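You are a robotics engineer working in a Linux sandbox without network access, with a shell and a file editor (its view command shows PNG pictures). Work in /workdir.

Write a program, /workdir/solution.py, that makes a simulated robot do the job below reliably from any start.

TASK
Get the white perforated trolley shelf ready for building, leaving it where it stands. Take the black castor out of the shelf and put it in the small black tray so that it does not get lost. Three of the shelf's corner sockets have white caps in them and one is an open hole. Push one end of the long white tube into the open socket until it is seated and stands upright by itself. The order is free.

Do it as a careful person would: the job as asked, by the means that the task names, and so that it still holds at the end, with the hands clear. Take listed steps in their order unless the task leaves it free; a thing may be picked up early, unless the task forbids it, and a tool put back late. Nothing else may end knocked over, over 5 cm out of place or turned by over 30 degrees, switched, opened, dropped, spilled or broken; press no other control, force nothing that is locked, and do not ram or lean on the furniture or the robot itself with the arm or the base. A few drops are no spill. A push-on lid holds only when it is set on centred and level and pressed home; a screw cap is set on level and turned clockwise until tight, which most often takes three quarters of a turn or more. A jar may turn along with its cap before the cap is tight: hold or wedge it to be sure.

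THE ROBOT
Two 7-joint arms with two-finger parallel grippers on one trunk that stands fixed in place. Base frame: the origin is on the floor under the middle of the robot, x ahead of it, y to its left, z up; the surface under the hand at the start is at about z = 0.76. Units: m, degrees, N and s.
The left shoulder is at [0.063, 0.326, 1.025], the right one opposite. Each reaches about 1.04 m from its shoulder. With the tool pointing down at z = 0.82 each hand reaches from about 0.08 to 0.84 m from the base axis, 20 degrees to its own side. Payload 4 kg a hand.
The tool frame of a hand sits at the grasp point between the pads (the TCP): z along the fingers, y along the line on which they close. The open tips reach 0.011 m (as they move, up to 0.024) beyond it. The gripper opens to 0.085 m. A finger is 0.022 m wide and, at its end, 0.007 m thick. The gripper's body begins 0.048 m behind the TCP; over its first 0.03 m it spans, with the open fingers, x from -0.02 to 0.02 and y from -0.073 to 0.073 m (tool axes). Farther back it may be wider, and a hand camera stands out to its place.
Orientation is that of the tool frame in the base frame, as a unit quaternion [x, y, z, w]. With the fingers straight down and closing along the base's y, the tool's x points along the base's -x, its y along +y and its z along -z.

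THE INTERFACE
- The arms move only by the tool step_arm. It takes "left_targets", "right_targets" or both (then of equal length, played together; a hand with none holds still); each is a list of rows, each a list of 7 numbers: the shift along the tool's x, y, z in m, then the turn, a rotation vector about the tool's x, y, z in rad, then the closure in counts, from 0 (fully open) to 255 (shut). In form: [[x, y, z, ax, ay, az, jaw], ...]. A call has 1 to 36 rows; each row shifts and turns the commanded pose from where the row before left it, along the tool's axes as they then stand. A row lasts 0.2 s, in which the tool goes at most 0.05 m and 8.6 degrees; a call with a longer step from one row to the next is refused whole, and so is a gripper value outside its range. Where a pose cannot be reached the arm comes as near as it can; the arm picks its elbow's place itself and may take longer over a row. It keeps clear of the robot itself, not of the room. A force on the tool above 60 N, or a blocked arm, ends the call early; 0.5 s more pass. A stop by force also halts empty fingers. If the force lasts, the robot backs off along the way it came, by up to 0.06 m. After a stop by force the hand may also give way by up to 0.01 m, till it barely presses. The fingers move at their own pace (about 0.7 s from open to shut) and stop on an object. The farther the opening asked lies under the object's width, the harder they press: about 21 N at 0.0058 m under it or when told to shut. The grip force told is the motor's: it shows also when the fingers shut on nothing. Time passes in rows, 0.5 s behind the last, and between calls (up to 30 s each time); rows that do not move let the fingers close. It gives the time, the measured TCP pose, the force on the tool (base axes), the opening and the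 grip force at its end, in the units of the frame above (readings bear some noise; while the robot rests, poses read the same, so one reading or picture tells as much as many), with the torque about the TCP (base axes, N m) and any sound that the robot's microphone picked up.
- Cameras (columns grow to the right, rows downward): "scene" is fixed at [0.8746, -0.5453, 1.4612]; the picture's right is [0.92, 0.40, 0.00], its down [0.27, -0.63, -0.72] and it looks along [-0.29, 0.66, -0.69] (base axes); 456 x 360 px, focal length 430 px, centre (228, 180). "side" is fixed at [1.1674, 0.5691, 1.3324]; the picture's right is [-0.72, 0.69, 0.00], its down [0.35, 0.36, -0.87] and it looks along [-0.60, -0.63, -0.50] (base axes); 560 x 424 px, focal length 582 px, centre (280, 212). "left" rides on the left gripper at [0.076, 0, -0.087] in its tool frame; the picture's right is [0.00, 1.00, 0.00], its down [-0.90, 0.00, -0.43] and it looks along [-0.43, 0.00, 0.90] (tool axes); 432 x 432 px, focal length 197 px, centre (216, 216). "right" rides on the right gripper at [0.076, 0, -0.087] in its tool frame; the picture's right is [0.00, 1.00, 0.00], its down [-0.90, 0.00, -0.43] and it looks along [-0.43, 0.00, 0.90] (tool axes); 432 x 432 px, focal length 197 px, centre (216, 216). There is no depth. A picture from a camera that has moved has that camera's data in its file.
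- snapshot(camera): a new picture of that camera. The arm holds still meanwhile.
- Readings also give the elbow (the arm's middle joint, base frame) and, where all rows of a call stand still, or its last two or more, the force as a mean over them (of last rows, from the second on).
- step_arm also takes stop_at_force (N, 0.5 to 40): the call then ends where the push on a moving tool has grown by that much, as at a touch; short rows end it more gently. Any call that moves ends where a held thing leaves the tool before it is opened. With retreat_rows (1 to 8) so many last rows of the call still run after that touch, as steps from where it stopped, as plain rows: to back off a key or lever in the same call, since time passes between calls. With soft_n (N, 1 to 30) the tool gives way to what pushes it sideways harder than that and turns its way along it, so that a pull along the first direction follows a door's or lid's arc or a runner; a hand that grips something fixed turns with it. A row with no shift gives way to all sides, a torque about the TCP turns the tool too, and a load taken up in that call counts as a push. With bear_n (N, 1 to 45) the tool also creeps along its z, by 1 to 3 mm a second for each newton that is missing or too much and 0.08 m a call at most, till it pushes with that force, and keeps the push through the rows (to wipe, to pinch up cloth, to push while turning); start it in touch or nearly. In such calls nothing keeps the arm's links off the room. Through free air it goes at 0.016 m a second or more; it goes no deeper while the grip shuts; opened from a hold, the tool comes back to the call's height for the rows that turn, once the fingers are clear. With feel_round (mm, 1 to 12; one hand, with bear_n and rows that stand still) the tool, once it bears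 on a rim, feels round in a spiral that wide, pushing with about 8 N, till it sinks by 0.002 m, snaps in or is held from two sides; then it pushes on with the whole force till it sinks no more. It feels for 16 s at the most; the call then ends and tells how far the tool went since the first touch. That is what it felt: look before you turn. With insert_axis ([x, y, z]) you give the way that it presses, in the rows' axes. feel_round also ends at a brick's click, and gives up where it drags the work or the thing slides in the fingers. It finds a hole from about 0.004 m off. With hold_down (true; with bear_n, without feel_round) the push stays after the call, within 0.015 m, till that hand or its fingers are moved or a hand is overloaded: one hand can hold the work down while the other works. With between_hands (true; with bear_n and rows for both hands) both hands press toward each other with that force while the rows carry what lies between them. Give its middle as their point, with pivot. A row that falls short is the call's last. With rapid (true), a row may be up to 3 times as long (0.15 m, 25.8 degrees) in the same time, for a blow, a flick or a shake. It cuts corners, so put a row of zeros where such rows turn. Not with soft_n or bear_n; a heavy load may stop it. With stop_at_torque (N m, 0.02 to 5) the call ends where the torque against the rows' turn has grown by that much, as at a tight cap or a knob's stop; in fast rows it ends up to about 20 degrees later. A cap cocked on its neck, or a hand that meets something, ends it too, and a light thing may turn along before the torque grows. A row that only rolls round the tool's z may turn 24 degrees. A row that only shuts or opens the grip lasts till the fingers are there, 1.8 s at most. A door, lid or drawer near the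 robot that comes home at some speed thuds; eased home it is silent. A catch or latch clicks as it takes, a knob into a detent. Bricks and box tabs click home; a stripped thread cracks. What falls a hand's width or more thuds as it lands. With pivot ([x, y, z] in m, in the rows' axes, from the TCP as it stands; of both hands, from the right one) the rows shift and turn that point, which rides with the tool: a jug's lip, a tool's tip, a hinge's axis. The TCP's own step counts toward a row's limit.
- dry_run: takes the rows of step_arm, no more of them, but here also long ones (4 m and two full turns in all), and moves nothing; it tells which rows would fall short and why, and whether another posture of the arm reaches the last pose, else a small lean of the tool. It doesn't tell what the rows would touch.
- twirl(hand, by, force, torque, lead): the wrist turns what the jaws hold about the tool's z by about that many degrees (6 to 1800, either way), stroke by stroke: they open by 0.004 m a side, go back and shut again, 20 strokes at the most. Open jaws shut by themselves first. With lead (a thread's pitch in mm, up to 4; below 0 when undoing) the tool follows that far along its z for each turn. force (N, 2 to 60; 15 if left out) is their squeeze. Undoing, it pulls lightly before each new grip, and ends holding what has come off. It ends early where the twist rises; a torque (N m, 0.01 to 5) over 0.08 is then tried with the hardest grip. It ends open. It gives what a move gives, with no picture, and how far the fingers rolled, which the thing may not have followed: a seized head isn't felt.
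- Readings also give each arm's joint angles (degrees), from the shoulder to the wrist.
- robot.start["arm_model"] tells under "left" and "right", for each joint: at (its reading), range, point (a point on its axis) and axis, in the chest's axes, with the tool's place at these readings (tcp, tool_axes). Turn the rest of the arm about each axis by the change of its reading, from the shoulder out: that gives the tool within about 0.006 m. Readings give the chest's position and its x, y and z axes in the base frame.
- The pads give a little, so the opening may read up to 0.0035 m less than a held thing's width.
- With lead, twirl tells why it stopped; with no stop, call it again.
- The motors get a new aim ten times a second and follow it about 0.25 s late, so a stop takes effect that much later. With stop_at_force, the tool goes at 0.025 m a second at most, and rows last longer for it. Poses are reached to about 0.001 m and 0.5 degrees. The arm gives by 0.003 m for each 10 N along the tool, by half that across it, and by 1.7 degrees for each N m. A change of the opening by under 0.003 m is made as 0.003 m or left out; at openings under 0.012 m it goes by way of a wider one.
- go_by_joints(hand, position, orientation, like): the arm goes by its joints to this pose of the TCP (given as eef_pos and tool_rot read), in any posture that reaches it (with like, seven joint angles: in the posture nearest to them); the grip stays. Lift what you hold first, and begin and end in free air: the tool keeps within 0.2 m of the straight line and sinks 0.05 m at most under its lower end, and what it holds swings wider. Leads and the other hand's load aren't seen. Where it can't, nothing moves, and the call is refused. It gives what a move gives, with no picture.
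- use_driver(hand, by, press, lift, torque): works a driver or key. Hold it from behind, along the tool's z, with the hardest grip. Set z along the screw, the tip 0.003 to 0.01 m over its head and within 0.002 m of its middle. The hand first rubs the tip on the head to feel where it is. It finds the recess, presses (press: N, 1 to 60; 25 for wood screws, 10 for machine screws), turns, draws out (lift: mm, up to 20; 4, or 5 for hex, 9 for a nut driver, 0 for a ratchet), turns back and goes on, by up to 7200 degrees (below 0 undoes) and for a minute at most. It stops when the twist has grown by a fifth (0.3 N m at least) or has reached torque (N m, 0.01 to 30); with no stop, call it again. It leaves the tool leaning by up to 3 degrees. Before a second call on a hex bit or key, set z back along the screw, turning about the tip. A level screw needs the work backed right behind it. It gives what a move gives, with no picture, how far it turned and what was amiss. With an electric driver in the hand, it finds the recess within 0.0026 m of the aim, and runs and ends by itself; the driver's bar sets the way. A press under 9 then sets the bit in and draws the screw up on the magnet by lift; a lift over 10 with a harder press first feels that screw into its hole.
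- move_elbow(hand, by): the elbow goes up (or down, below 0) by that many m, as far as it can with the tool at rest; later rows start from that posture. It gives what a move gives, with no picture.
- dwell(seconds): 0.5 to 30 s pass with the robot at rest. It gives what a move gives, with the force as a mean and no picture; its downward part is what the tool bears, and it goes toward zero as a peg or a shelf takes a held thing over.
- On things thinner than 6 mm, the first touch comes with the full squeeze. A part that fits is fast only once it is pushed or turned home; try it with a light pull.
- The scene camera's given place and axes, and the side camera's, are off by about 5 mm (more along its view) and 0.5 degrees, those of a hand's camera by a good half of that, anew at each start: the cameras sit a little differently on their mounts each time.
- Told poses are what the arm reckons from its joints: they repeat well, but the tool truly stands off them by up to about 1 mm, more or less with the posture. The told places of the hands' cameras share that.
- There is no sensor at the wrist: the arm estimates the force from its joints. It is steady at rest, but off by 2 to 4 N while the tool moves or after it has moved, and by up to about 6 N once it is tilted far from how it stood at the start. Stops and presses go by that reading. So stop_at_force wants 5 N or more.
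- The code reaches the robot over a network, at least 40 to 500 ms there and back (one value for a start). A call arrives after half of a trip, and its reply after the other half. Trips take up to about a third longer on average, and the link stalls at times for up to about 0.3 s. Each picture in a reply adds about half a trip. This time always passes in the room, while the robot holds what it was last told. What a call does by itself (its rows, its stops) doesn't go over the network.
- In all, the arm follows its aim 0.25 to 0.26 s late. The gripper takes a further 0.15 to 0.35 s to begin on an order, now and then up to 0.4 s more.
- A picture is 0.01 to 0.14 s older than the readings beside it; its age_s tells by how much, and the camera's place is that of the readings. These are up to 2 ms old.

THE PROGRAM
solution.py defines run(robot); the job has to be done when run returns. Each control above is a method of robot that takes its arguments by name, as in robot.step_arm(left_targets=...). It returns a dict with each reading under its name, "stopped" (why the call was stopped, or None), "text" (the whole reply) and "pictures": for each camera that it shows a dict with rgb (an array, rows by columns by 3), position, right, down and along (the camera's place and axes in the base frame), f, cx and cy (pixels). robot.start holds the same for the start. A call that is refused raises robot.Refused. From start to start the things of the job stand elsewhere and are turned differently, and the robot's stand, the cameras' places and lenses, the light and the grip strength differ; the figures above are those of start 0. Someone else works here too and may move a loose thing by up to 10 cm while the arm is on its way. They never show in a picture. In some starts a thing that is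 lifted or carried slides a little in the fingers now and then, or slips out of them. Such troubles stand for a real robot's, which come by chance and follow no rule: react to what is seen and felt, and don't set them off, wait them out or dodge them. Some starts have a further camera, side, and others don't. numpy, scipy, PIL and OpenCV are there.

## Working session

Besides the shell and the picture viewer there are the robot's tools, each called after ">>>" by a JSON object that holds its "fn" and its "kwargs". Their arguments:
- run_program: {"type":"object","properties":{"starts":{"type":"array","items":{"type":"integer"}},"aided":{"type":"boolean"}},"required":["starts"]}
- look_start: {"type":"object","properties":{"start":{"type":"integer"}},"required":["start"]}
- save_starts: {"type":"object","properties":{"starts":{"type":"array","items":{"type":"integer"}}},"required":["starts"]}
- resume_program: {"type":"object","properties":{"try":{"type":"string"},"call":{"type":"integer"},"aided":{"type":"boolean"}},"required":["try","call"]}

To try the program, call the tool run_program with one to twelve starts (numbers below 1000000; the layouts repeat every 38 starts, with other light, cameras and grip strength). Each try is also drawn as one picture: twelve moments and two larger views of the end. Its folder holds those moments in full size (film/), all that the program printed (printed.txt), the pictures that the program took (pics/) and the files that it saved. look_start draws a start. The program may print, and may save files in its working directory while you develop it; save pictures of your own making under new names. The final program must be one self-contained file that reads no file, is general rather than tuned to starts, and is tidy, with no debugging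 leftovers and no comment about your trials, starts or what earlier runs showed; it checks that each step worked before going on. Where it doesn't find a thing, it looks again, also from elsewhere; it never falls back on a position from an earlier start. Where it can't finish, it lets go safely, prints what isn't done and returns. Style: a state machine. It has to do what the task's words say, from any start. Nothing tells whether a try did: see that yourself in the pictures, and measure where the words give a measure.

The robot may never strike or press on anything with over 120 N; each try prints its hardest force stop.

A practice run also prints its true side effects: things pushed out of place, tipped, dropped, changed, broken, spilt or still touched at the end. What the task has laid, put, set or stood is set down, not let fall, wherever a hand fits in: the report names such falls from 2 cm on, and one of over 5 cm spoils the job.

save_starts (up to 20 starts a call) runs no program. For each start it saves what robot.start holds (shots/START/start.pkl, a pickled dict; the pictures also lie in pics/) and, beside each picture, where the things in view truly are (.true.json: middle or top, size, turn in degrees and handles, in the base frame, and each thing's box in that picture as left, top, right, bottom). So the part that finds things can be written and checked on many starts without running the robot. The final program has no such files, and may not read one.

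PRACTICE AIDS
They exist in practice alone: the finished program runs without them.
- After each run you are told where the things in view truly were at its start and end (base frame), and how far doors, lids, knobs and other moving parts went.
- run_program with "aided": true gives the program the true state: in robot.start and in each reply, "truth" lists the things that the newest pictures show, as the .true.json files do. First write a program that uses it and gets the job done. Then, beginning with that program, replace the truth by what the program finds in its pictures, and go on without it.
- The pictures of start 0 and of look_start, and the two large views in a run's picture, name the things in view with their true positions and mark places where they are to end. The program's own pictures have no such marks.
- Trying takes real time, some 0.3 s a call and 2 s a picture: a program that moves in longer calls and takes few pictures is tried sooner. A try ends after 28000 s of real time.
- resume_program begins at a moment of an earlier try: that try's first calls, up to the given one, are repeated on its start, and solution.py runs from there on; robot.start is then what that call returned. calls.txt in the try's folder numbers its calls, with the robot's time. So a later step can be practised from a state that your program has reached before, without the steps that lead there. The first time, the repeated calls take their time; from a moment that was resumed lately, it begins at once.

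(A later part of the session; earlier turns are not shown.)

>>> {"fn": "run_program", "kwargs": {"starts": [39,43,45,46,51,53,54,56,58,69], "aided": true}}

```text
start 39: the program ran to its end; ended at 96 s after 66 calls; force stops 0; side effects: none; picture: runs/009_start39/film.png
truly, at the start (base frame, m): castor middle [0.67, -0.204, 0.77], turned -90.0 degrees; make-up tray middle [0.884, -0.186, 0.772], turned -48.0 degrees; plastic tube middle [0.67, 0.07, 0.766], turned 89.0 degrees; single tray near right corner socket top [0.59, -0.03, 0.778], turned -90.0 degrees; end cap middle [0.591, -0.31, 0.786], turned -90.0 degrees; first castor swivel middle [0.67, -0.182, 0.777], turned to 0.0 degrees (shut 0.0, open 360.0); first castor wheel middle [0.67, -0.176, 0.779], turned to -94.9 degrees (shut 0.0, open 360.0); shelf tray middle [0.67, -0.17, 0.777], turned -90.0 degrees; end cap middle [0.749, -0.31, 0.786], turned -90.0 degrees; end cap middle [0.749, -0.03, 0.786], turned -90.0 degrees
truly, at the end (base frame, m): castor middle [0.865, -0.189, 0.772], turned -107.0 degrees; make-up tray middle [0.884, -0.186, 0.772], turned -48.0 degrees; plastic tube middle [0.589, -0.03, 0.901], turned -55.0 degrees; single tray near right corner socket top [0.589, -0.03, 0.778], turned -90.0 degrees; shelf tray middle [0.669, -0.17, 0.777], turned -90.0 degrees; end cap middle [0.749, -0.029, 0.786], turned -83.0 degrees; end cap middle [0.59, -0.31, 0.786], turned -83.0 degrees; end cap middle [0.749, -0.31, 0.786], turned -96.0 degrees; first castor swivel middle [0.886, -0.185, 0.778], turned to -0.6 degrees (shut 0.0, open 360.0); first castor wheel middle [0.892, -0.184, 0.78], turned to -80.5 degrees (shut 0.0, open 360.0)
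truly, parts that move: first castor swivel turns from 0 (shut) to 360 (open) degrees: 0 at the start, -0.6 to 0 on the way, -0.6 at the end; first castor wheel turns from 0 (shut) to 360 (open) degrees: -94.9 at the start, -169.6 to -80.5 on the way, -80.5 at the end
plan right 90 55
castor grip 0.0235 24.1
0.0235 [-0.0045 -0.0002  0.0148]
0.0235 [-0.0052  0.0002  0.0157]
laid [-0.7  0.6  1. ] [0.7356 0.3558 5.5111]
   off right [2.8356 1.0558 8.5111] [0.8 1.6 4.8] [7.4, 66.6, -6.5, 51.7, 11.0, 26.1, -6.7]
touch [0.8 1.6 4.8] [2.8356 1.0558 2.5111]
   off right [2.5356 1.0558 8.3111] [0.8 2.8 0.6] [7.5, 66.6, -6.4, 51.8, 11.0, 26.1, -6.7]
castor end [0.008 0.002 0.008] [0. 0. 0.]
   STOP stopped in row 14 (left hand): the force on the tool changed by as much as was asked; the commanded pose now l
touch [0.698  0.0708 0.7858] [-1.3  1.6  0.5]
tube grip 0.012 24.5 [0.6978 0.0709 0.7867] [-0.8  1.6 -1.9]
pad [-0.0027  0.001   0.0211]
azh -54.039884772429694
0.012 [-27.6, 89.1, -88.1, 121.5, -27.3, -42.6, -70.8] [0.4271, 0.535, 1.0379]
azo 35.960115227570306
[0.7, 56.7, -26.0, 141.5, 5.9, -70.4, 26.8] [0.4099, -0.332, 1.2579]
{'name': 'plastic tube', 'centre': [0.589, -0.031, 0.955], 'size': [0.012, 0.012, 0.245], 'yaw': -55.0, 'tilt': 180, 'foot_top_z': [0.833, 1.078]} [ 0.5898 -0.0305  0.9555]
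offset [0. 0. 0.]
in -10.286347645805938 [-0.5  1.6  2.2]
   off left [0.3358 0.6151 3.2137] [-0.4  1.9  6.4] [-28.2, 97.1, -84.0, 120.9, -18.8, -42.3, -69.7]
   off left [0.4358 0.5151 6.3137] [-1.4  2.8 10. ] [-28.3, 97.8, -83.9, 120.9, -18.0, -42.2, -69.6]
   off left [ 0.5358  0.4151 10.0137] [-1.8  3.1 15.4] [-28.4, 98.4, -83.9, 120.9, -17.1, -42.0, -69.5]
   off left [ 0.6358  0.5151 13.6137] [-1.9  3.2 21.2] [-28.6, 99.2, -83.9, 121.0, -16.2, -41.8, -69.4]
   off left [ 0.6358  0.3151 13.6137] [-0.5  3.7 23.1] [-28.7, 99.9, -83.6, 120.8, -15.4, -41.6, -69.2]
-0.01998634764580587 [0.1 0.3 3.6]

start 43: the program ran to its end; ended at 129 s after 73 calls; force stops 0; side effects: none; picture: runs/009_start43/film.png
truly, at the start (base frame, m): castor middle [0.72, -0.204, 0.77], turned -90.0 degrees; make-up tray middle [0.947, -0.176, 0.772], turned 170.0 degrees; plastic tube middle [0.72, 0.07, 0.766], turned 89.0 degrees; single tray near right corner socket top [0.641, -0.03, 0.778], turned -90.0 degrees; end cap middle [0.641, -0.31, 0.786], turned -90.0 degrees; first castor wheel middle [0.72, -0.176, 0.779], turned to -94.9 degrees (shut 0.0, open 360.0); first castor swivel middle [0.72, -0.182, 0.777], turned to 0.0 degrees (shut 0.0, open 360.0); shelf tray middle [0.72, -0.17, 0.777], turned -90.0 degrees
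truly, at the end (base frame, m): castor middle [0.92, -0.18, 0.772], turned 169.0 degrees; make-up tray middle [0.947, -0.176, 0.772], turned 170.0 degrees; plastic tube middle [0.725, 0.087, 0.766], turned -66.0 degrees; single tray near right corner socket top [0.641, -0.03, 0.778], turned -90.0 degrees; end cap middle [0.799, -0.03, 0.786], turned -90.0 degrees; shelf tray middle [0.72, -0.17, 0.777], turned -90.0 degrees; end cap middle [0.641, -0.31, 0.786], turned -90.0 degrees; first castor swivel middle [0.942, -0.177, 0.778], turned to 0.1 degrees (shut 0.0, open 360.0); first castor wheel middle [0.948, -0.176, 0.78], turned to -55.4 degrees (shut 0.0, open 360.0); end cap middle [0.799, -0.31, 0.786], turned -90.0 degrees
truly, parts that move: first castor wheel turns from 0 (shut) to 360 (open) degrees: -94.9 at the start, -168.7 to -55.4 on the way, -55.4 at the end; first castor swivel turns from 0 (shut) to 360 (open) degrees: 0 at the start, -0.4 to 0.1 on the way, 0.1 at the end
9.1, 18.7, -6.1]
laid [-0.5 -0.2 -1.4] [ 0.4095 -0.4717  5.9792]
   STOP stopped in row 10 (right hand): the force on the tool changed by as much as was asked; the commanded pose now 
touch [ 0.4  0.6 -0.1] [0.4095 0.5283 3.3792]
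castor end [0.001 0.    0.008] [0. 0. 0.]
   STOP stopped in row 12 (left hand): the force on the tool changed by as much as was asked; the commanded pose now l
touch [0.746  0.0697 0.786 ] [-1.3 -1.3  2.7]
tube grip 0.012 40.1 [0.7461 0.0694 0.787 ] [-0.9 -1.2  0.8]
pad [-0.0011 -0.0006  0.0219]
azh -81.62961989792505
   off left [ 79.0963  60.5576 -55.8105] [ 0.1  0.3 -0.3] [21.8, 76.8, -11.9, 2.2, 9.7, 101.7, -46.9]
0.012 [21.8, 76.8, -11.9, 2.2, 9.7, 101.7, -46.9] [0.4419, 0.183, 1.1219]
azo 8.370380102074947
[92.1, 76.5, 69.0, 129.6, 15.5, -39.2, -87.1] [0.0543, 0.0809, 1.1181]
{'name': 'plastic tube', 'centre': [0.688, 0.039, 0.862], 'size': [0.012, 0.012, 0.245], 'yaw': -153.0, 'tilt': 109, 'foot_top_z': [0.816, 0.909]} [0.6882 0.0382 0.8647]
   off left [ 86.4384  68.8952 -36.2105] [ 0.2 -0.5 -1.2] [21.4, 77.6, -11.8, 1.2, 9.7, 101.7, -46.2]
   off left [ 83.9963  63.1576 -34.1105] [ 1.1 -0.3 -1.3] [21.6, 77.4, -11.8, 1.2, 9.6, 101.5, -46.4]
offset [-0.052 -0.071  0.   ]
   off left [ 99.8963 182.8576 -87.0105] [ 0.3 -0.7  2.2] [14.7, 62.8, -12.6, 46.9, 9.8, 71.4, -47.9]
   off left [113.8963 188.2576 -76.6105] [ 0.7 -1.6  3.7] [14.4, 65.1, -12.3, 42.7, 9.8, 73.1, -46.6]
in -86.61050157642069 [ 0.7 -1.6  3.7]
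   off left [117.1963 189.4576 -73.2105] [-0.1 -2.   2.9] [14.3, 65.5, -12.3, 41.8, 9.8, 73.5, -46.3]
   off left [120.9963 191.1576 -71.0105] [ 0.9 -2.1  2.8] [14.2, 66.2, -12.3, 40.4, 9.7, 74.2, -45.9]
   off left [124.5963 192.2576 -68.5105] [-1.2 -0.9  3.9] [14.2, 66.9, -12.1, 39.1, 9.8, 74.8, -45.8]
   off left [128.5963 194.3576 -65.3105] [-1.  -1.7  3.7] [14.0, 67.6, -12.1, 37.8, 9.7, 75.3, -45.2]
   off left [132.0963 195.4576 -62.8105] [-2.9 -1.8  4.6] [14.0, 68.1, -12.0, 36.8, 9.8, 75.7, -45.0]
   off left [136.1963 196.8576 -60.5105] [-2.3 -0.3  4.7] [14.0, 69.0, -11.9, 35.0, 9.7, 76.6, -44.7]
   off left [139.6963 198.9576 -57.3105] [-1.8 -0.6  5.4] [13.9, 69.5, -11.9, 34.0, 9.8, 77.0, -44.3]
   off left [ 28.6 -17.9  25. ] [ 0.1  0.7 -0.2] [17.3, 80.9, -5.2, 2.3, 3.3, 96.0, -41.9]
-0.0703105015764206 [ 0.1  0.7 -0.2]
   off left [ 28.6 -17.9  25. ] [ 0.1  0.8 -0.1] [17.3, 80.9, -5.2, 2.3, 3.3, 96.0, -41.9]
   off left [ 35.6343 -75.7609  35.5   ] [ 0.2 -0.6 -0.1] [17.4, 78.7, 2.6, 1.5, -4.4, 98.5, -41.8]

start 45: the program ran to its end; ended at 94 s after 65 calls; force stops 0; side effects: none; picture: runs/009_start45/film.png
truly, at the start (base frame, m): castor middle [0.67, -0.154, 0.77], turned -90.0 degrees; make-up tray middle [0.889, -0.053, 0.772], turned 72.0 degrees; plastic tube middle [0.67, 0.12, 0.766], turned 89.0 degrees; single tray near right corner socket top [0.591, 0.02, 0.778], turned -90.0 degrees; end cap middle [0.591, -0.26, 0.786], turned -90.0 degrees; first castor wheel middle [0.67, -0.126, 0.779], turned to -94.9 degrees (shut 0.0, open 360.0); first castor swivel middle [0.67, -0.132, 0.777], turned to 0.0 degrees (shut 0.0, open 360.0); shelf tray middle [0.67, -0.12, 0.777], turned -90.0 degrees
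truly, at the end (base frame, m): castor middle [0.86, -0.062, 0.772], turned -85.0 degrees; make-up tray middle [0.889, -0.053, 0.772], turned 72.0 degrees; plastic tube middle [0.591, 0.021, 0.901], turned -48.0 degrees; single tray near right corner socket top [0.591, 0.021, 0.778], turned -90.0 degrees; shelf tray middle [0.67, -0.12, 0.777], turned -90.0 degrees; end cap middle [0.75, 0.02, 0.786], turned -83.0 degrees; end cap middle [0.749, -0.26, 0.786], turned -97.0 degrees; first castor swivel middle [0.881, -0.055, 0.778], turned to -1.3 degrees (shut 0.0, open 360.0); first castor wheel middle [0.887, -0.053, 0.78], turned to -57.2 degrees (shut 0.0, open 360.0)
truly, parts that move: first castor wheel turns from 0 (shut) to 360 (open) degrees: -94.9 at the start, -170.1 to -57.2 on the way, -57.2 at the end; first castor swivel turns from 0 (shut) to 360 (open) degrees: 0 at the start, -1.4 to 0 on the way, -1.3 at the end
plan right 90 55
castor grip 0.0236 37.7
0.0236 [-0.0048 -0.0003  0.0155]
0.0236 [-0.0063 -0.0012  0.0149]
laid [ 0.3 -0.7  2.1] [0.2963 0.4106 4.3111]
   STOP stopped in row 11 (right hand): the force on the tool changed by as much as was asked; the commanded pose now 
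touch [ 0.4 -0.7  2.4] [0.8963 0.4106 1.7111]
castor end [-0.002  0.     0.008] [0. 0. 0.]
   off right [-0.4666  1.8976  0.958 ] [ 1.  -0.5 -0.3] [1.9, 3.5, -15.3, 118.2, 5.2, 23.7, -5.8]
   off left [ 0.332   1.8    -0.9477] [-1.  -0.3 -1.6] [13.7, 43.6, -15.5, 77.7, 27.3, 44.4, -41.0]
   off left [ 0.432   2.6    -0.9477] [-2.7  0.7 -1.7] [15.3, 52.6, -11.5, 77.5, 29.5, 35.1, -43.4]
   STOP stopped in row 12 (left hand): the force on the tool changed by as much as was asked; the commanded pose now l
touch [0.6983 0.1222 0.7861] [-2.7  1.1  0.4]
tube grip 0.012 37.9 [0.6986 0.1223 0.7871] [-2.4  0.7 -1.2]
pad [-0.0036  0.0022  0.0212]
azh -50.094241476445006
0.012 [-33.6, 89.4, -88.5, 126.4, -26.5, -45.6, -71.4] [0.4041, 0.573, 1.0349]
azo 39.905758523554994
[11.0, 53.0, -18.9, 137.0, 7.1, -64.9, 18.7] [0.3901, -0.272, 1.2799]
{'name': 'plastic tube', 'centre': [0.588, 0.02, 0.955], 'size': [0.012, 0.012, 0.245], 'yaw': -48.0, 'tilt': 180, 'foot_top_z': [0.833, 1.078]} [0.5907 0.0209 0.9564]
offset [0.003 0.001 0.   ]
in -10.088315223395483 [-2.6 -1.5  2.2]
   off left [-0.97    0.5426  2.5117] [-1.9 -1.9  9.8] [-34.3, 97.9, -83.5, 125.4, -17.5, -44.8, -69.9]
   off left [-0.97    0.5426  6.3117] [-2.6 -1.5 15.1] [-34.5, 98.5, -83.5, 125.4, -16.7, -44.6, -69.8]
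   off left [-0.97    0.5426 10.0117] [-2.7 -1.1 21.7] [-34.7, 99.2, -83.4, 125.4, -15.7, -44.4, -69.6]
   off left [-0.77    0.3426 13.7117] [-2.7 -0.6 26.7] [-34.9, 99.9, -83.3, 125.4, -14.7, -44.2, -69.5]
-0.01588831522339551 [-1.1 -3.2  7.2]
   off left [-1.0084  0.274  -2.2   ] [0.4 0.7 0.5] [-42.3, 95.1, -83.4, 134.2, -19.0, -45.2, -70.7]

start 46: the program ran to its end; ended at 98 s after 66 calls; force stops 0; side effects: none; picture: runs/009_start46/film.png
truly, at the start (base frame, m): castor middle [0.67, -0.204, 0.77], turned -90.0 degrees; make-up tray middle [0.881, -0.078, 0.772], turned 72.0 degrees; plastic tube middle [0.67, 0.07, 0.766], turned 89.0 degrees; single tray near right corner socket top [0.59, -0.03, 0.778], turned -90.0 degrees; end cap middle [0.591, -0.31, 0.786], turned -90.0 degrees; first castor wheel middle [0.67, -0.176, 0.779], turned to -94.9 degrees (shut 0.0, open 360.0); first castor swivel middle [0.67, -0.182, 0.777], turned to 0.0 degrees (shut 0.0, open 360.0); end cap middle [0.749, -0.03, 0.786], turned -90.0 degrees; shelf tray middle [0.67, -0.17, 0.777], turned -90.0 degrees
truly, at the end (base frame, m): castor middle [0.863, -0.084, 0.772], turned -103.0 degrees; make-up tray middle [0.881, -0.078, 0.772], turned 72.0 degrees; plastic tube middle [0.589, -0.03, 0.901], turned -54.0 degrees; single tray near right corner socket top [0.589, -0.03, 0.778], turned -90.0 degrees; shelf tray middle [0.669, -0.17, 0.777], turned -90.0 degrees; end cap middle [0.749, -0.029, 0.786], turned -83.0 degrees; end cap middle [0.59, -0.31, 0.786], turned -83.0 degrees; end cap middle [0.749, -0.31, 0.786], turned -96.0 degrees; first castor swivel middle [0.884, -0.077, 0.778], turned to -0.6 degrees (shut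 0.0, open 360.0); first castor wheel middle [0.89, -0.075, 0.78], turned to -90.8 degrees (shut 0.0, open 360.0)
truly, parts that move: first castor wheel turns from 0 (shut) to 360 (open) degrees: -94.9 at the start, -170 to -89.9 on the way, -90.8 at the end; first castor swivel turns from 0 (shut) to 360 (open) degrees: 0 at the start, -0.9 to 0 on the way, -0.6 at the end
plan right 90 55
castor grip 0.0236 29.1
0.0236 [-0.0031  0.      0.0148]
0.0236 [-0.003  -0.0004  0.0138]
   off right [-0.6855  0.8604 -1.9889] [-0.8  0.4 -1.7] [13.5, 62.8, -9.0, 55.5, 14.7, 27.6, -9.2]
   off right [ 0.0631  1.7155 -1.1889] [-0.6 -0.9 -2. ] [14.0, 70.6, -9.9, 41.9, 14.1, 33.3, -7.0]
laid [-0.6 -0.9 -2. ] [0.0631 1.7155 2.8111]
   STOP stopped in row 10 (right hand): the force on the tool changed by as much as was asked; the commanded pose now 
touch [-0.4 -0.7 -0.1] [0.6631 0.6155 1.4111]
castor end [0.009 0.003 0.008] [0. 0. 0.]
   STOP stopped in row 14 (left hand): the force on the tool changed by as much as was asked; the commanded pose now l
touch [0.6968 0.0696 0.7856] [0.5 0.7 1. ]
tube grip 0.012 29.2 [0.6964 0.0698 0.7863] [ 1.  1. -1.]
pad [-0.0012 -0.0002  0.0212]
azh -54.039884772429694
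0.012 [-27.9, 88.9, -88.5, 121.1, -28.6, -42.2, -69.6] [0.4259, 0.5371, 1.0393]
azo 35.960115227570306
[0.7, 56.1, -26.0, 141.7, 5.8, -69.7, 26.4] [0.4081, -0.3319, 1.2619]
{'name': 'plastic tube', 'centre': [0.59, -0.03, 0.955], 'size': [0.012, 0.012, 0.245], 'yaw': -54.0, 'tilt': 180, 'foot_top_z': [0.832, 1.077]} [ 0.5904 -0.0294  0.9558]
offset [0. 0. 0.]
in -10.387190696896308 [ 0.2 -0.6 -1.7]
   off left [-0.1656  1.0598  2.8128] [-1.1  0.1  5. ] [-28.3, 97.1, -84.4, 120.8, -19.9, -42.0, -68.6]
   off left [0.0344 0.9598 6.4128] [-1.9  0.6 10.9] [-28.4, 97.6, -84.4, 120.8, -19.1, -41.9, -68.5]
   off left [-0.0656  0.8598 10.3128] [-2.2  0.7 16.2] [-28.6, 98.3, -84.3, 120.8, -18.2, -41.7, -68.4]
   off left [-0.0656  0.8598 13.9128] [-2.6  1.  21.9] [-28.8, 99.0, -84.3, 120.8, -17.3, -41.5, -68.3]
   off left [ 0.1344  0.5598 14.9128] [-2.9  0.9 23.8] [-28.9, 99.7, -84.1, 120.7, -16.5, -41.4, -68.1]
-0.018587190696896294 [-1.6  0.7  3.1]

start 51: the program ran to its end; ended at 89 s after 53 calls; force stops 0; side effects: tube is still touched; picture: runs/009_start51/film.png
truly, at the start (base frame, m): castor middle [0.62, -0.104, 0.77], turned -90.0 degrees; make-up tray middle [0.783, -0.004, 0.772], turned 160.0 degrees; plastic tube middle [0.62, 0.17, 0.766], turned 89.0 degrees; single tray near right corner socket top [0.541, 0.07, 0.778], turned -90.0 degrees; end cap middle [0.541, -0.21, 0.786], turned -90.0 degrees; first castor wheel middle [0.62, -0.076, 0.779], turned to -94.9 degrees (shut 0.0, open 360.0); first castor swivel middle [0.62, -0.082, 0.777], turned to 0.0 degrees (shut 0.0, open 360.0); shelf tray middle [0.62, -0.07, 0.777], turned -90.0 degrees; end cap middle [0.699, 0.07, 0.786], turned -90.0 degrees; end cap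 middle [0.699, -0.21, 0.786], turned -90.0 degrees
truly, at the end (base frame, m): castor middle [0.767, -0.012, 0.772], turned -98.0 degrees; make-up tray middle [0.783, -0.004, 0.772], turned 160.0 degrees; plastic tube middle [0.54, 0.07, 0.916], turned -48.0 degrees; single tray near right corner socket top [0.541, 0.07, 0.778], turned -90.0 degrees; shelf tray middle [0.62, -0.07, 0.777], turned -90.0 degrees; end cap middle [0.699, 0.07, 0.786], turned -90.0 degrees; end cap middle [0.541, -0.21, 0.786], turned -90.0 degrees; first castor swivel middle [0.787, -0.003, 0.778], turned to -0.5 degrees (shut 0.0, open 360.0); first castor wheel middle [0.793, -0.001, 0.78], turned to -93.5 degrees (shut 0.0, open 360.0); end cap middle [0.699, -0.21, 0.786], turned -90.0 degrees
truly, parts that move: first castor wheel turns from 0 (shut) to 360 (open) degrees: -94.9 at the start, -169.8 to -84.2 on the way, -93.5 at the end; first castor swivel turns from 0 (shut) to 360 (open) degrees: 0 at the start, -0.5 to 0 on the way, -0.5 at the end
plan right 90 55
castor grip 0.0236 30.1
0.0236 [-0.0027 -0.0002  0.0151]
0.0236 [-0.003  -0.0009  0.0167]
laid [-1.8 -0.4 -0.6] [ 0.7584 -0.4075  4.8111]
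   STOP stopped in row 11 (right hand): the force on the tool changed by as much as was asked; the commanded pose now 
touch [-0.4 -0.2  1. ] [2.0584 0.0925 1.8111]
castor end [0.01  0.003 0.008] [0. 0. 0.]
   off right [1.2334 0.7976 2.258 ] [-2.1 -0.7 -0.7] [9.3, 3.3, -7.1, 117.8, 2.6, 24.4, -3.6]
   STOP stopped in row 14 (left hand): the force on the tool changed by as much as was asked; the commanded pose now l
touch [0.6475 0.1697 0.7853] [-0.5 -0.7  0.2]
tube grip 0.012 30.3 [0.6476 0.1696 0.7861] [ 0.3 -0.4 -0.1]
pad [-0.0023 -0.0004  0.0206]
azh -48.17193709332476
0.012 [-40.2, 96.6, -95.0, 137.4, -30.3, -55.8, -64.1] [0.3719, 0.6099, 0.982]
azo 41.82806290667524
   off right [-0.2576  1.6919  2.2179] [-3.1 -0.8 -0.8] [27.4, 51.5, -12.7, 139.6, 0.6, -69.3, 11.2]
[27.4, 51.5, -12.7, 139.6, 0.6, -69.3, 11.2] [0.354, -0.184, 1.2878]
{'name': 'plastic tube', 'centre': [0.544, 0.068, 0.954], 'size': [0.012, 0.012, 0.245], 'yaw': -48.0, 'tilt': 178, 'foot_top_z': [0.831, 1.077]} [0.543  0.0703 0.9565]
offset [-0.003  0.002  0.   ]
   STOP stopped in row 9 (left hand): the force on the tool changed by as much as was asked; the commanded pose now li
in 1.0138204702772047 [3.8 2.2 2.6]

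start 53: the program ran to its end; ended at 114 s after 65 calls; force stops 0; side effects: none; picture: runs/009_start53/film.png
truly, at the start (base frame, m): castor middle [0.67, -0.154, 0.77], turned -90.0 degrees; make-up tray middle [0.84, -0.33, 0.772], turned 2.0 degrees; plastic tube middle [0.67, 0.12, 0.766], turned 89.0 degrees; single tray near right corner socket top [0.591, 0.02, 0.778], turned -90.0 degrees; end cap middle [0.591, -0.26, 0.786], turned -90.0 degrees; end cap middle [0.749, 0.02, 0.786], turned -90.0 degrees; first castor wheel middle [0.67, -0.126, 0.779], turned to -94.9 degrees (shut 0.0, open 360.0); shelf tray middle [0.67, -0.12, 0.777], turned -90.0 degrees; first castor swivel middle [0.67, -0.132, 0.777], turned to 0.0 degrees (shut 0.0, open 360.0); end cap middle [0.749, -0.26, 0.786], turned -90.0 degrees
truly, at the end (base frame, m): castor middle [0.879, -0.33, 0.773], turned 16.0 degrees; make-up tray middle [0.847, -0.33, 0.772], turned 3.0 degrees; plastic tube middle [0.59, 0.02, 0.901], turned -50.0 degrees; single tray near right corner socket top [0.59, 0.02, 0.778], turned -90.0 degrees; shelf tray middle [0.67, -0.12, 0.777], turned -90.0 degrees; end cap middle [0.59, -0.26, 0.786], turned -83.0 degrees; end cap middle [0.749, 0.021, 0.786], turned -83.0 degrees; end cap middle [0.749, -0.26, 0.786], turned -96.0 degrees; first castor wheel middle [0.851, -0.33, 0.78], turned to -241.1 degrees (shut 0.0, open 360.0); first castor swivel middle [0.857, -0.33, 0.779], turned to 8.5 degrees (shut 0.0, open 360.0)
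truly, parts that move: first castor wheel turns from 0 (shut) to 360 (open) degrees: -94.9 at the start, -241.1 to -94.9 on the way, -241.1 at the end; first castor swivel turns from 0 (shut) to 360 (open) degrees: 0 at the start, -0.1 to 8.9 on the way, 8.5 at the end
plan right 90 55
castor grip 0.0236 36.8
0.0236 [-0.0027  0.0003  0.0153]
0.0236 [-0.0059 -0.001   0.0198]
   off right [-1.6278 -1.1625  0.1111] [ 1.2 -0.6  3.3] [-1.1, 52.5, -2.0, 78.9, 7.5, 13.8, -7.0]
   off right [-0.7273 -1.0772  3.4111] [-1.9  1.9  4.6] [-1.2, 58.3, -2.4, 69.7, 7.3, 17.0, -6.4]
laid [-1.9  1.9  4.6] [-0.7273 -1.0772  7.4111]
   STOP stopped in row 8 (right hand): the force on the tool changed by as much as was asked; the commanded pose now l
touch [1.7 0.2 2.2] [-0.1273 -1.4772  7.5111]
castor end [0.004 0.    0.008] [0.007 0.    0.   ]
   off right [ 0.9334 -1.4024  3.758 ] [1.2 0.1 1. ] [1.0, 3.4, -15.0, 117.6, 2.0, 24.6, -2.0]
   STOP stopped in row 14 (left hand): the force on the tool changed by as much as was asked; the commanded pose now l
touch [0.6978 0.1201 0.7861] [1.1 1.1 1.6]
tube grip 0.012 36.4 [0.6981 0.1201 0.7873] [1.2 0.8 0.6]
pad [-0.0031  0.0001  0.0215]
azh -50.094241476445006
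0.012 [-33.9, 88.9, -88.1, 126.1, -26.3, -44.6, -71.9] [0.4021, 0.574, 1.0389]
azo 39.905758523554994
   off right [-2.6237 -1.0588  4.0179] [0.3 2.  0.6] [2.6, 55.5, -29.2, 137.1, 4.7, -63.5, 28.0]
[2.6, 55.5, -29.2, 137.1, 4.7, -63.5, 28.0] [0.405, -0.3201, 1.2661]
{'name': 'plastic tube', 'centre': [0.589, 0.02, 0.956], 'size': [0.012, 0.012, 0.245], 'yaw': -50.0, 'tilt': 180, 'foot_top_z': [0.833, 1.078]} [0.5904 0.0202 0.9564]
offset [ 0.001 -0.001  0.   ]
in -10.62800242467976 [0.1 0.4 0.5]
   off left [-1.0462  1.0849  2.972 ] [0.8 0.7 7.5] [-34.3, 97.4, -83.3, 125.4, -17.6, -44.4, -70.4]
   off left [-0.8462  1.1849  6.372 ] [ 0.4  1.  13.8] [-34.5, 98.0, -83.2, 125.4, -16.6, -44.2, -70.3]
   off left [-0.8462  1.1849 10.172 ] [ 0.3  1.1 20. ] [-34.7, 98.7, -83.1, 125.4, -15.7, -44.0, -70.1]
   off left [-0.8462  1.1849 13.872 ] [ 0.   1.4 25.8] [-34.9, 99.4, -83.0, 125.4, -14.8, -43.8, -69.9]
-0.015628002424679766 [ 2.4 -0.6  5.1]

start 54: the program ran to its end; ended at 96 s after 54 calls; force stops 0; side effects: tube is still touched; picture: runs/009_start54/film.png
truly, at the start (base frame, m): castor middle [0.62, -0.154, 0.77], turned -90.0 degrees; make-up tray middle [0.76, -0.343, 0.772], turned 110.0 degrees; plastic tube middle [0.62, 0.12, 0.766], turned 89.0 degrees; single tray near right corner socket top [0.541, 0.02, 0.778], turned -90.0 degrees; end cap middle [0.541, -0.26, 0.786], turned -90.0 degrees; first castor swivel middle [0.62, -0.132, 0.777], turned to 0.0 degrees (shut 0.0, open 360.0); first castor wheel middle [0.62, -0.126, 0.779], turned to -94.9 degrees (shut 0.0, open 360.0); end cap middle [0.699, -0.26, 0.786], turned -90.0 degrees; shelf tray middle [0.62, -0.12, 0.777], turned -90.0 degrees; end cap middle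 [0.699, 0.02, 0.786], turned -90.0 degrees
truly, at the end (base frame, m): castor middle [0.732, -0.343, 0.772], turned -123.0 degrees; make-up tray middle [0.759, -0.343, 0.772], turned 110.0 degrees; plastic tube middle [0.541, 0.02, 0.916], turned -53.0 degrees; single tray near right corner socket top [0.541, 0.02, 0.778], turned -90.0 degrees; shelf tray middle [0.62, -0.12, 0.777], turned -90.0 degrees; end cap middle [0.699, 0.02, 0.786], turned -90.0 degrees; end cap middle [0.541, -0.26, 0.786], turned -90.0 degrees; end cap middle [0.699, -0.26, 0.786], turned -90.0 degrees; first castor swivel middle [0.754, -0.343, 0.778], turned to -0.5 degrees (shut 0.0, open 360.0); first castor wheel middle [0.76, -0.344, 0.78], turned to -56.7 degrees (shut 0.0, open 360.0)
truly, parts that move: first castor swivel turns from 0 (shut) to 360 (open) degrees: 0 at the start, -0.5 to 0 on the way, -0.5 at the end; first castor wheel turns from 0 (shut) to 360 (open) degrees: -94.9 at the start, -169.8 to -56.7 on the way, -56.7 at the end
plan right 90 55
castor grip 0.0235 38.9
0.0235 [-0.0033  0.0004  0.0151]
0.0235 [-0.0055 -0.      0.0162]
laid [-3.6  0.3  3. ] [ 0.4739 -0.892   3.3111]
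   STOP stopped in row 8 (right hand): the force on the tool changed by as much as was asked; the commanded pose now l
touch [-3.1  1.1  0.4] [ 0.8739 -0.392   0.8111]
castor end [ 0.001 -0.001  0.008] [-0.001  0.     0.   ]
   STOP stopped in row 14 (left hand): the force on the tool changed by as much as was asked; the commanded pose now l
touch [0.6468 0.1196 0.7858] [-0.3  0.   0. ]
tube grip 0.012 38.5 [0.6472 0.1198 0.7868] [-0.1 -0.3 -0.7]
pad [-0.0021 -0.0002  0.0214]
azh -52.626045371945985
0.012 [-34.1, 94.2, -93.0, 133.4, -29.1, -52.2, -66.5] [0.4009, 0.5759, 1.0]
azo 47.373954628054015
[-9.4, 63.1, -39.7, 141.9, 8.5, -63.8, 44.2] [0.427, -0.398, 1.2191]
{'name': 'plastic tube', 'centre': [0.543, 0.018, 0.954], 'size': [0.012, 0.012, 0.245], 'yaw': -53.0, 'tilt': 177, 'foot_top_z': [0.832, 1.077]} [0.5413 0.0198 0.9563]
offset [-0.002  0.002  0.   ]
   STOP stopped in row 9 (left hand): the force on the tool changed by as much as was asked; the commanded pose now li
in 0.9134573115556766 [-2.6  2.3 -0.9]

start 56: the program ran to its end; ended at 93 s after 66 calls; force stops 0; side effects: none; picture: runs/009_start56/film.png
truly, at the start (base frame, m): castor middle [0.67, -0.104, 0.77], turned -90.0 degrees; make-up tray middle [0.875, 0.08, 0.772], turned -91.0 degrees; plastic tube middle [0.67, 0.17, 0.766], turned 89.0 degrees; single tray near right corner socket top [0.591, 0.07, 0.778], turned -90.0 degrees; end cap middle [0.591, -0.21, 0.786], turned -90.0 degrees; first castor wheel middle [0.67, -0.076, 0.779], turned to -94.9 degrees (shut 0.0, open 360.0); first castor swivel middle [0.67, -0.082, 0.777], turned to 0.0 degrees (shut 0.0, open 360.0); shelf tray middle [0.67, -0.07, 0.777], turned -90.0 degrees; end cap middle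 [0.749, -0.21, 0.786], turned -90.0 degrees; end cap middle [0.749, 0.07, 0.786], turned -90.0 degrees
truly, at the end (base frame, m): castor middle [0.895, 0.075, 0.772], turned -82.0 degrees; make-up tray middle [0.875, 0.08, 0.772], turned -91.0 degrees; plastic tube middle [0.592, 0.07, 0.901], turned -46.0 degrees; single tray near right corner socket top [0.592, 0.07, 0.778], turned -90.0 degrees; shelf tray middle [0.671, -0.07, 0.777], turned -90.0 degrees; end cap middle [0.59, -0.21, 0.786], turned -96.0 degrees; end cap middle [0.751, 0.07, 0.786], turned -83.0 degrees; end cap middle [0.75, -0.211, 0.786], turned -97.0 degrees; first castor wheel middle [0.868, 0.084, 0.78], turned to -89.9 degrees (shut 0.0, open 360.0); first castor swivel middle [0.874, 0.082, 0.778], turned to 0.7 degrees (shut 0.0, open 360.0)
truly, parts that move: first castor wheel turns from 0 (shut) to 360 (open) degrees: -94.9 at the start, -172 to -89.9 on the way, -89.9 at the end; first castor swivel turns from 0 (shut) to 360 (open) degrees: 0 at the start, 0 to 1.5 on the way, 0.7 at the end
plan left -90 55
castor grip 0.024 44.6
0.024 [-0.0021  0.0001  0.0148]
0.024 [-0.0038 -0.0001  0.0152]
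   off left [ 0.9501  2.1228 -1.0889] [0.1 1.2 1.6] [12.8, 70.9, -14.7, 37.7, 19.7, 37.5, -8.6]
   off left [ 0.9037  2.2848 -1.1889] [-0.8  0.6  1.7] [12.1, 66.5, -12.4, 52.3, 20.5, 27.8, -12.2]
laid [-0.8  0.6  1.7] [0.9037 2.2848 2.8111]
   STOP stopped in row 9 (left hand): the force on the tool changed by as much as was asked; the commanded pose now li
touch [-0.1  0.9  2.7] [2.0037 1.5848 2.0111]
castor end [-0.007  0.004  0.008] [0. 0. 0.]
   STOP stopped in row 14 (left hand): the force on the tool changed by as much as was asked; the commanded pose now l
touch [0.6959 0.1701 0.7859] [0.  0.5 0.4]
tube grip 0.012 44.8 [0.6957 0.1697 0.7868] [-1.1  1.3  0.8]
pad [-0.0008 -0.0003  0.0219]
azh -45.866356794094514
0.012 [-13.9, 44.5, -28.1, 131.2, -145.7, 52.2, 12.3] [0.3431, 0.406, 1.3271]
azo 44.133643205905486
[21.6, 51.1, -9.5, 132.0, 11.6, -60.9, 9.2] [0.3659, -0.2151, 1.29]
{'name': 'plastic tube', 'centre': [0.589, 0.07, 0.956], 'size': [0.012, 0.012, 0.245], 'yaw': -46.0, 'tilt': 180, 'foot_top_z': [0.833, 1.078]} [0.589  0.0692 0.9554]
offset [0.002 0.001 0.   ]
in -11.096755490134559 [0.3 2.7 0.2]
   off left [-0.9058 -0.7957  1.9032] [0.1 1.  8.8] [-11.5, 54.2, -24.0, 130.3, -145.1, 59.8, 18.0]
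   off left [-0.7058 -0.9957  5.6032] [-0.9  2.9 14.1] [-12.0, 54.9, -24.5, 130.3, -145.0, 60.3, 19.0]
   off left [-0.7058 -0.9957  9.4032] [-2.2  4.3 20.8] [-12.1, 55.5, -24.4, 130.3, -144.6, 61.2, 19.4]
   off left [-0.4058 -1.0957 13.2032] [-4.1  5.7 26.9] [-12.1, 56.1, -24.3, 130.3, -144.3, 62.2, 19.8]
-0.01639675549013464 [-0.3  3.3  6. ]
   off left [-0.5199 -0.5631 -2.8   ] [1.2 2.5 0.4] [-18.0, 51.0, -22.5, 138.9, -139.6, 63.4, 19.4]

start 58: the program ran to its end; ended at 94 s after 65 calls; force stops 0; side effects: none; picture: runs/009_start58/film.png
truly, at the start (base frame, m): castor middle [0.67, -0.204, 0.77], turned -90.0 degrees; make-up tray middle [0.884, -0.184, 0.772], turned 36.0 degrees; plastic tube middle [0.67, 0.07, 0.766], turned 89.0 degrees; single tray near right corner socket top [0.59, -0.03, 0.778], turned -90.0 degrees; end cap middle [0.591, -0.31, 0.786], turned -90.0 degrees; first castor swivel middle [0.67, -0.182, 0.777], turned to 0.0 degrees (shut 0.0, open 360.0); first castor wheel middle [0.67, -0.176, 0.779], turned to -94.9 degrees (shut 0.0, open 360.0); end cap middle [0.749, -0.31, 0.786], turned -90.0 degrees; shelf tray middle [0.67, -0.17, 0.777], turned -90.0 degrees; end cap middle [0.749, -0.03, 0.786], turned -90.0 degrees; slim lipstick cap middle [0.936, -0.393, 0.828], turned 170.0 degrees; eye pencil middle [0.919, -0.468, 0.835], turned -89.0 degrees; lipstick cap middle [0.937, -0.369, 0.816], turned 172.0 degrees; lipstick cap middle [0.938, -0.344, 0.806], turned 174.0 degrees
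truly, at the end (base frame, m): castor middle [0.86, -0.187, 0.772], turned 122.0 degrees; make-up tray middle [0.883, -0.184, 0.772], turned 36.0 degrees; plastic tube middle [0.59, -0.03, 0.901], turned -55.0 degrees; single tray near right corner socket top [0.59, -0.03, 0.778], turned -90.0 degrees; shelf tray middle [0.67, -0.17, 0.777], turned -90.0 degrees; end cap middle [0.75, -0.03, 0.786], turned -83.0 degrees; end cap middle [0.59, -0.31, 0.786], turned -83.0 degrees; end cap middle [0.749, -0.31, 0.786], turned -83.0 degrees; first castor swivel middle [0.881, -0.183, 0.778], turned to 0.8 degrees (shut 0.0, open 360.0); first castor wheel middle [0.887, -0.182, 0.78], turned to -68.8 degrees (shut 0.0, open 360.0)
truly, parts that move: first castor swivel turns from 0 (shut) to 360 (open) degrees: 0 at the start, 0 to 0.8 on the way, 0.8 at the end; first castor wheel turns from 0 (shut) to 360 (open) degrees: -94.9 at the start, -169.1 to -68.8 on the way, -68.8 at the end
plan right 90 55
castor grip 0.0235 27.5
0.0235 [-0.0035  0.0001  0.0145]
0.0235 [-0.0052 -0.0022  0.0148]
laid [-0.5 -0.7  1.3] [1.0374 0.7454 4.5111]
   STOP stopped in row 11 (right hand): the force on the tool changed by as much as was asked; the commanded pose now 
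touch [-1.  -0.2  0.1] [0.8374 0.2454 2.6111]
castor end [0.004 0.002 0.008] [-0.001  0.     0.   ]
   STOP stopped in row 14 (left hand): the force on the tool changed by as much as was asked; the commanded pose now l
touch [0.6973 0.0695 0.7858] [ 1.2 -0.3  0.9]
tube grip 0.0121 27.6 [0.6974 0.0699 0.7867] [ 1.4 -0.6 -0.1]
pad [-0.0023 -0.0001  0.0212]
azh -54.039884772429694
0.0121 [-28.0, 85.7, -85.3, 121.2, -25.1, -40.0, -75.3] [0.425, 0.5369, 1.0622]
azo 35.960115227570306
[0.6, 56.2, -25.5, 141.8, 6.5, -70.0, 26.1] [0.4082, -0.3321, 1.2609]
{'name': 'plastic tube', 'centre': [0.59, -0.029, 0.956], 'size': [0.012, 0.012, 0.245], 'yaw': -55.0, 'tilt': 180, 'foot_top_z': [0.834, 1.079]} [ 0.5906 -0.0288  0.9562]
offset [ 0.    -0.001  0.   ]
in -10.02553377867821 [ 2.  -0.1  1.9]
   off left [-0.0377  0.6719  3.0745] [ 1.9 -0.4  7.5] [-28.0, 94.2, -81.5, 120.7, -16.7, -40.7, -74.1]
   off left [0.0623 0.9719 5.9745] [ 1.7  0.2 12.5] [-28.1, 94.8, -81.4, 120.7, -15.8, -40.6, -74.0]
   off left [0.1623 0.8719 9.6745] [ 1.3  0.8 18.3] [-28.3, 95.5, -81.4, 120.7, -14.9, -40.5, -73.9]
   off left [-0.0377  0.8719 13.0745] [ 0.9  1.1 23.3] [-28.5, 96.3, -81.5, 120.7, -14.0, -40.4, -73.7]
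-0.01652553377867816 [ 2.5 -1.1  4.6]
   off left [ 0.4333  0.9344 -1.8   ] [2.3 1.7 2.9] [-36.0, 92.0, -81.6, 129.4, -17.3, -41.1, -74.7]

start 69: the program ran to its end; ended at 105 s after 73 calls; force stops 0; side effects: none; picture: runs/009_start69/film.png
truly, at the start (base frame, m): castor middle [0.72, -0.204, 0.77], turned -90.0 degrees; make-up tray middle [0.949, -0.083, 0.772], turned 6.0 degrees; plastic tube middle [0.72, 0.07, 0.766], turned 89.0 degrees; single tray near right corner socket top [0.64, -0.03, 0.778], turned -90.0 degrees; end cap middle [0.641, -0.31, 0.786], turned -90.0 degrees; first castor swivel middle [0.72, -0.182, 0.777], turned to 0.0 degrees (shut 0.0, open 360.0); first castor wheel middle [0.72, -0.176, 0.779], turned to -94.9 degrees (shut 0.0, open 360.0); shelf tray middle [0.72, -0.17, 0.777], turned -90.0 degrees; end cap middle [0.799, -0.31, 0.786], turned -90.0 degrees; end cap middle [0.799, -0.03, 0.786], turned -90.0 degrees
truly, at the end (base frame, m): castor middle [0.931, -0.087, 0.772], turned 129.0 degrees; make-up tray middle [0.949, -0.083, 0.772], turned 6.0 degrees; plastic tube middle [0.722, 0.083, 0.766], turned 115.0 degrees; single tray near right corner socket top [0.64, -0.03, 0.778], turned -90.0 degrees; end cap middle [0.799, -0.03, 0.786], turned -90.0 degrees; shelf tray middle [0.72, -0.17, 0.777], turned -90.0 degrees; first castor swivel middle [0.952, -0.081, 0.778], turned to 0.7 degrees (shut 0.0, open 360.0); first castor wheel middle [0.958, -0.079, 0.78], turned to -95.7 degrees (shut 0.0, open 360.0); end cap middle [0.641, -0.31, 0.786], turned -90.0 degrees; end cap middle [0.799, -0.31, 0.786], turned -90.0 degrees
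truly, parts that move: first castor swivel turns from 0 (shut) to 360 (open) degrees: 0 at the start, 0 to 0.7 on the way, 0.7 at the end; first castor wheel turns from 0 (shut) to 360 (open) degrees: -94.9 at the start, -170 to -93.7 on the way, -95.7 at the end
77.1, -6.4, 32.6, 10.0, 25.4, -4.7]
laid [0.1 0.5 1.6] [-0.1427  1.2123  5.9792]
   STOP stopped in row 10 (right hand): the force on the tool changed by as much as was asked; the commanded pose now 
touch [0.1 0.5 3.6] [-0.2427  1.2123  3.9792]
castor end [0.009 0.004 0.008] [0. 0. 0.]
   STOP stopped in row 12 (left hand): the force on the tool changed by as much as was asked; the commanded pose now l
touch [0.7476 0.0705 0.7865] [-3.1 -0.1  2.9]
tube grip 0.0121 21.6 [0.7473 0.0705 0.7875] [-2.6 -1.3  1.4]
pad [-0.0025  0.0004  0.022 ]
azh -81.67393852473157
   off left [ 78.6078  59.8508 -54.8877] [-0.8  1.1 -0.2] [21.7, 76.7, -9.3, 2.5, 6.8, 101.9, -47.4]
0.0121 [21.7, 76.7, -9.3, 2.5, 6.8, 101.9, -47.4] [0.4419, 0.184, 1.123]
azo 8.326061475268432
[92.6, 77.0, 69.3, 129.4, 15.9, -38.7, -87.8] [0.0509, 0.081, 1.114]
{'name': 'plastic tube', 'centre': [0.685, 0.037, 0.864], 'size': [0.012, 0.012, 0.245], 'yaw': -153.0, 'tilt': 111, 'foot_top_z': [0.814, 0.914]} [0.6856 0.0365 0.8649]
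   off left [ 86.1122  62.3517 -33.0877] [-2.   0.4 -0.5] [21.2, 76.9, -8.8, 2.4, 6.3, 101.3, -46.8]
   off left [ 82.5078  62.2508 -36.9877] [-1.1 -1.  -0.9] [21.3, 76.3, -8.9, 4.4, 6.2, 100.0, -47.1]
offset [-0.05 -0.07  0.  ]
   off left [ 95.6078 179.4508 -86.9877] [-0.7 -0.9  3.8] [15.7, 62.3, -9.6, 47.8, 6.5, 70.9, -47.0]
   off left [109.5078 184.8508 -76.2877] [-3.  -0.1  3. ] [15.3, 64.7, -9.3, 43.4, 6.5, 72.9, -46.0]
in -86.28772447876598 [-3.  -0.1  3. ]
   off left [112.8078 186.8508 -74.6877] [-3.  -0.9  3.3] [15.1, 65.3, -9.3, 42.4, 6.5, 73.3, -45.7]
   off left [116.7078 188.1508 -71.6877] [-3.6 -0.3  3.8] [15.0, 65.8, -9.3, 41.4, 6.5, 73.7, -45.4]
   off left [120.0078 190.1508 -69.9877] [-3.4 -1.1  3.3] [14.8, 66.6, -9.2, 40.0, 6.4, 74.4, -45.1]
   off left [123.9078 191.8508 -67.5877] [-2.5 -1.   2.6] [14.7, 67.3, -9.2, 38.6, 6.4, 75.0, -44.6]
   off left [127.7078 193.4508 -65.1877] [-2.2 -0.5  2.5] [14.6, 68.0, -9.1, 37.3, 6.4, 75.6, -44.4]
   off left [131.3078 194.7508 -62.9877] [-2.6 -0.2  3.1] [14.6, 68.8, -9.0, 35.9, 6.4, 76.3, -44.2]
   off left [135.1078 196.4508 -59.9877] [-2.2  0.6  3.5] [14.5, 69.5, -8.9, 34.5, 6.4, 76.8, -43.9]
   off left [ 31.6 -18.8  30.3] [-1.   1.3 -0.8] [17.3, 80.9, 0.2, 2.0, -2.6, 96.5, -42.4]
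-0.06768772447876592 [-1.   1.3 -0.8]
   off left [ 31.5 -18.8  30.1] [-0.9  1.3 -0.8] [17.3, 80.9, 0.2, 1.9, -2.6, 96.5, -42.4]
   off left [ 38.9884 -76.3676  33.4   ] [-1.2  0.3  0.4] [17.3, 78.9, 4.1, 2.1, -6.4, 97.9, -42.4]
```

```bash
cd /workdir; cat > dev/data.py <<'E'
import pickle, glob, numpy as np, cv2
np.set_printoptions(precision=4, suppress=True, linewidth=160)
def runs(pat='runs/00[89]_*'):
    for d in sorted(glob.glob(pat)):
        try: yield d, pickle.load(open(d+'/views.pkl','rb'))
        except FileNotFoundError: pass
def truth(v,name):
    for t in v['truth'] or []:
        if t['name']==name or (name=='socket' and name in t['name']): return t
def sheet(ims,n,path,sc=1):
    ims=[cv2.resize(i,None,fx=sc,fy=sc,interpolation=cv2.INTER_CUBIC if sc>1 else cv2.INTER_AREA) for i in ims]
    ims=[np.dstack([i]*3) if i.ndim==2 else i for i in ims]
    H=max(i.shape[0] for i in ims); W=max(i.shape[1] for i in ims)
    o=np.zeros((H*((len(ims)+n-1)//n),W*n,3),np.uint8)
    for i,im in enumerate(ims): o[(i//n)*H:(i//n)*H+im.shape[0],(i%n)*W:(i%n)*W+im.shape[1]]=im
    cv2.imwrite(path,o[:,:,::-1])
E
python3 - <<'E'
import sys; sys.path.insert(0,'dev')
from data import *
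ims=[]
for d,V in runs():
    ims+=[v['pic']['rgb'][:270] for v in V if v['tag']=='over' and v['cam']!='scene']
sheet(ims[2:22],4,'dev/g.png')
E
```

```text
(no output)
```

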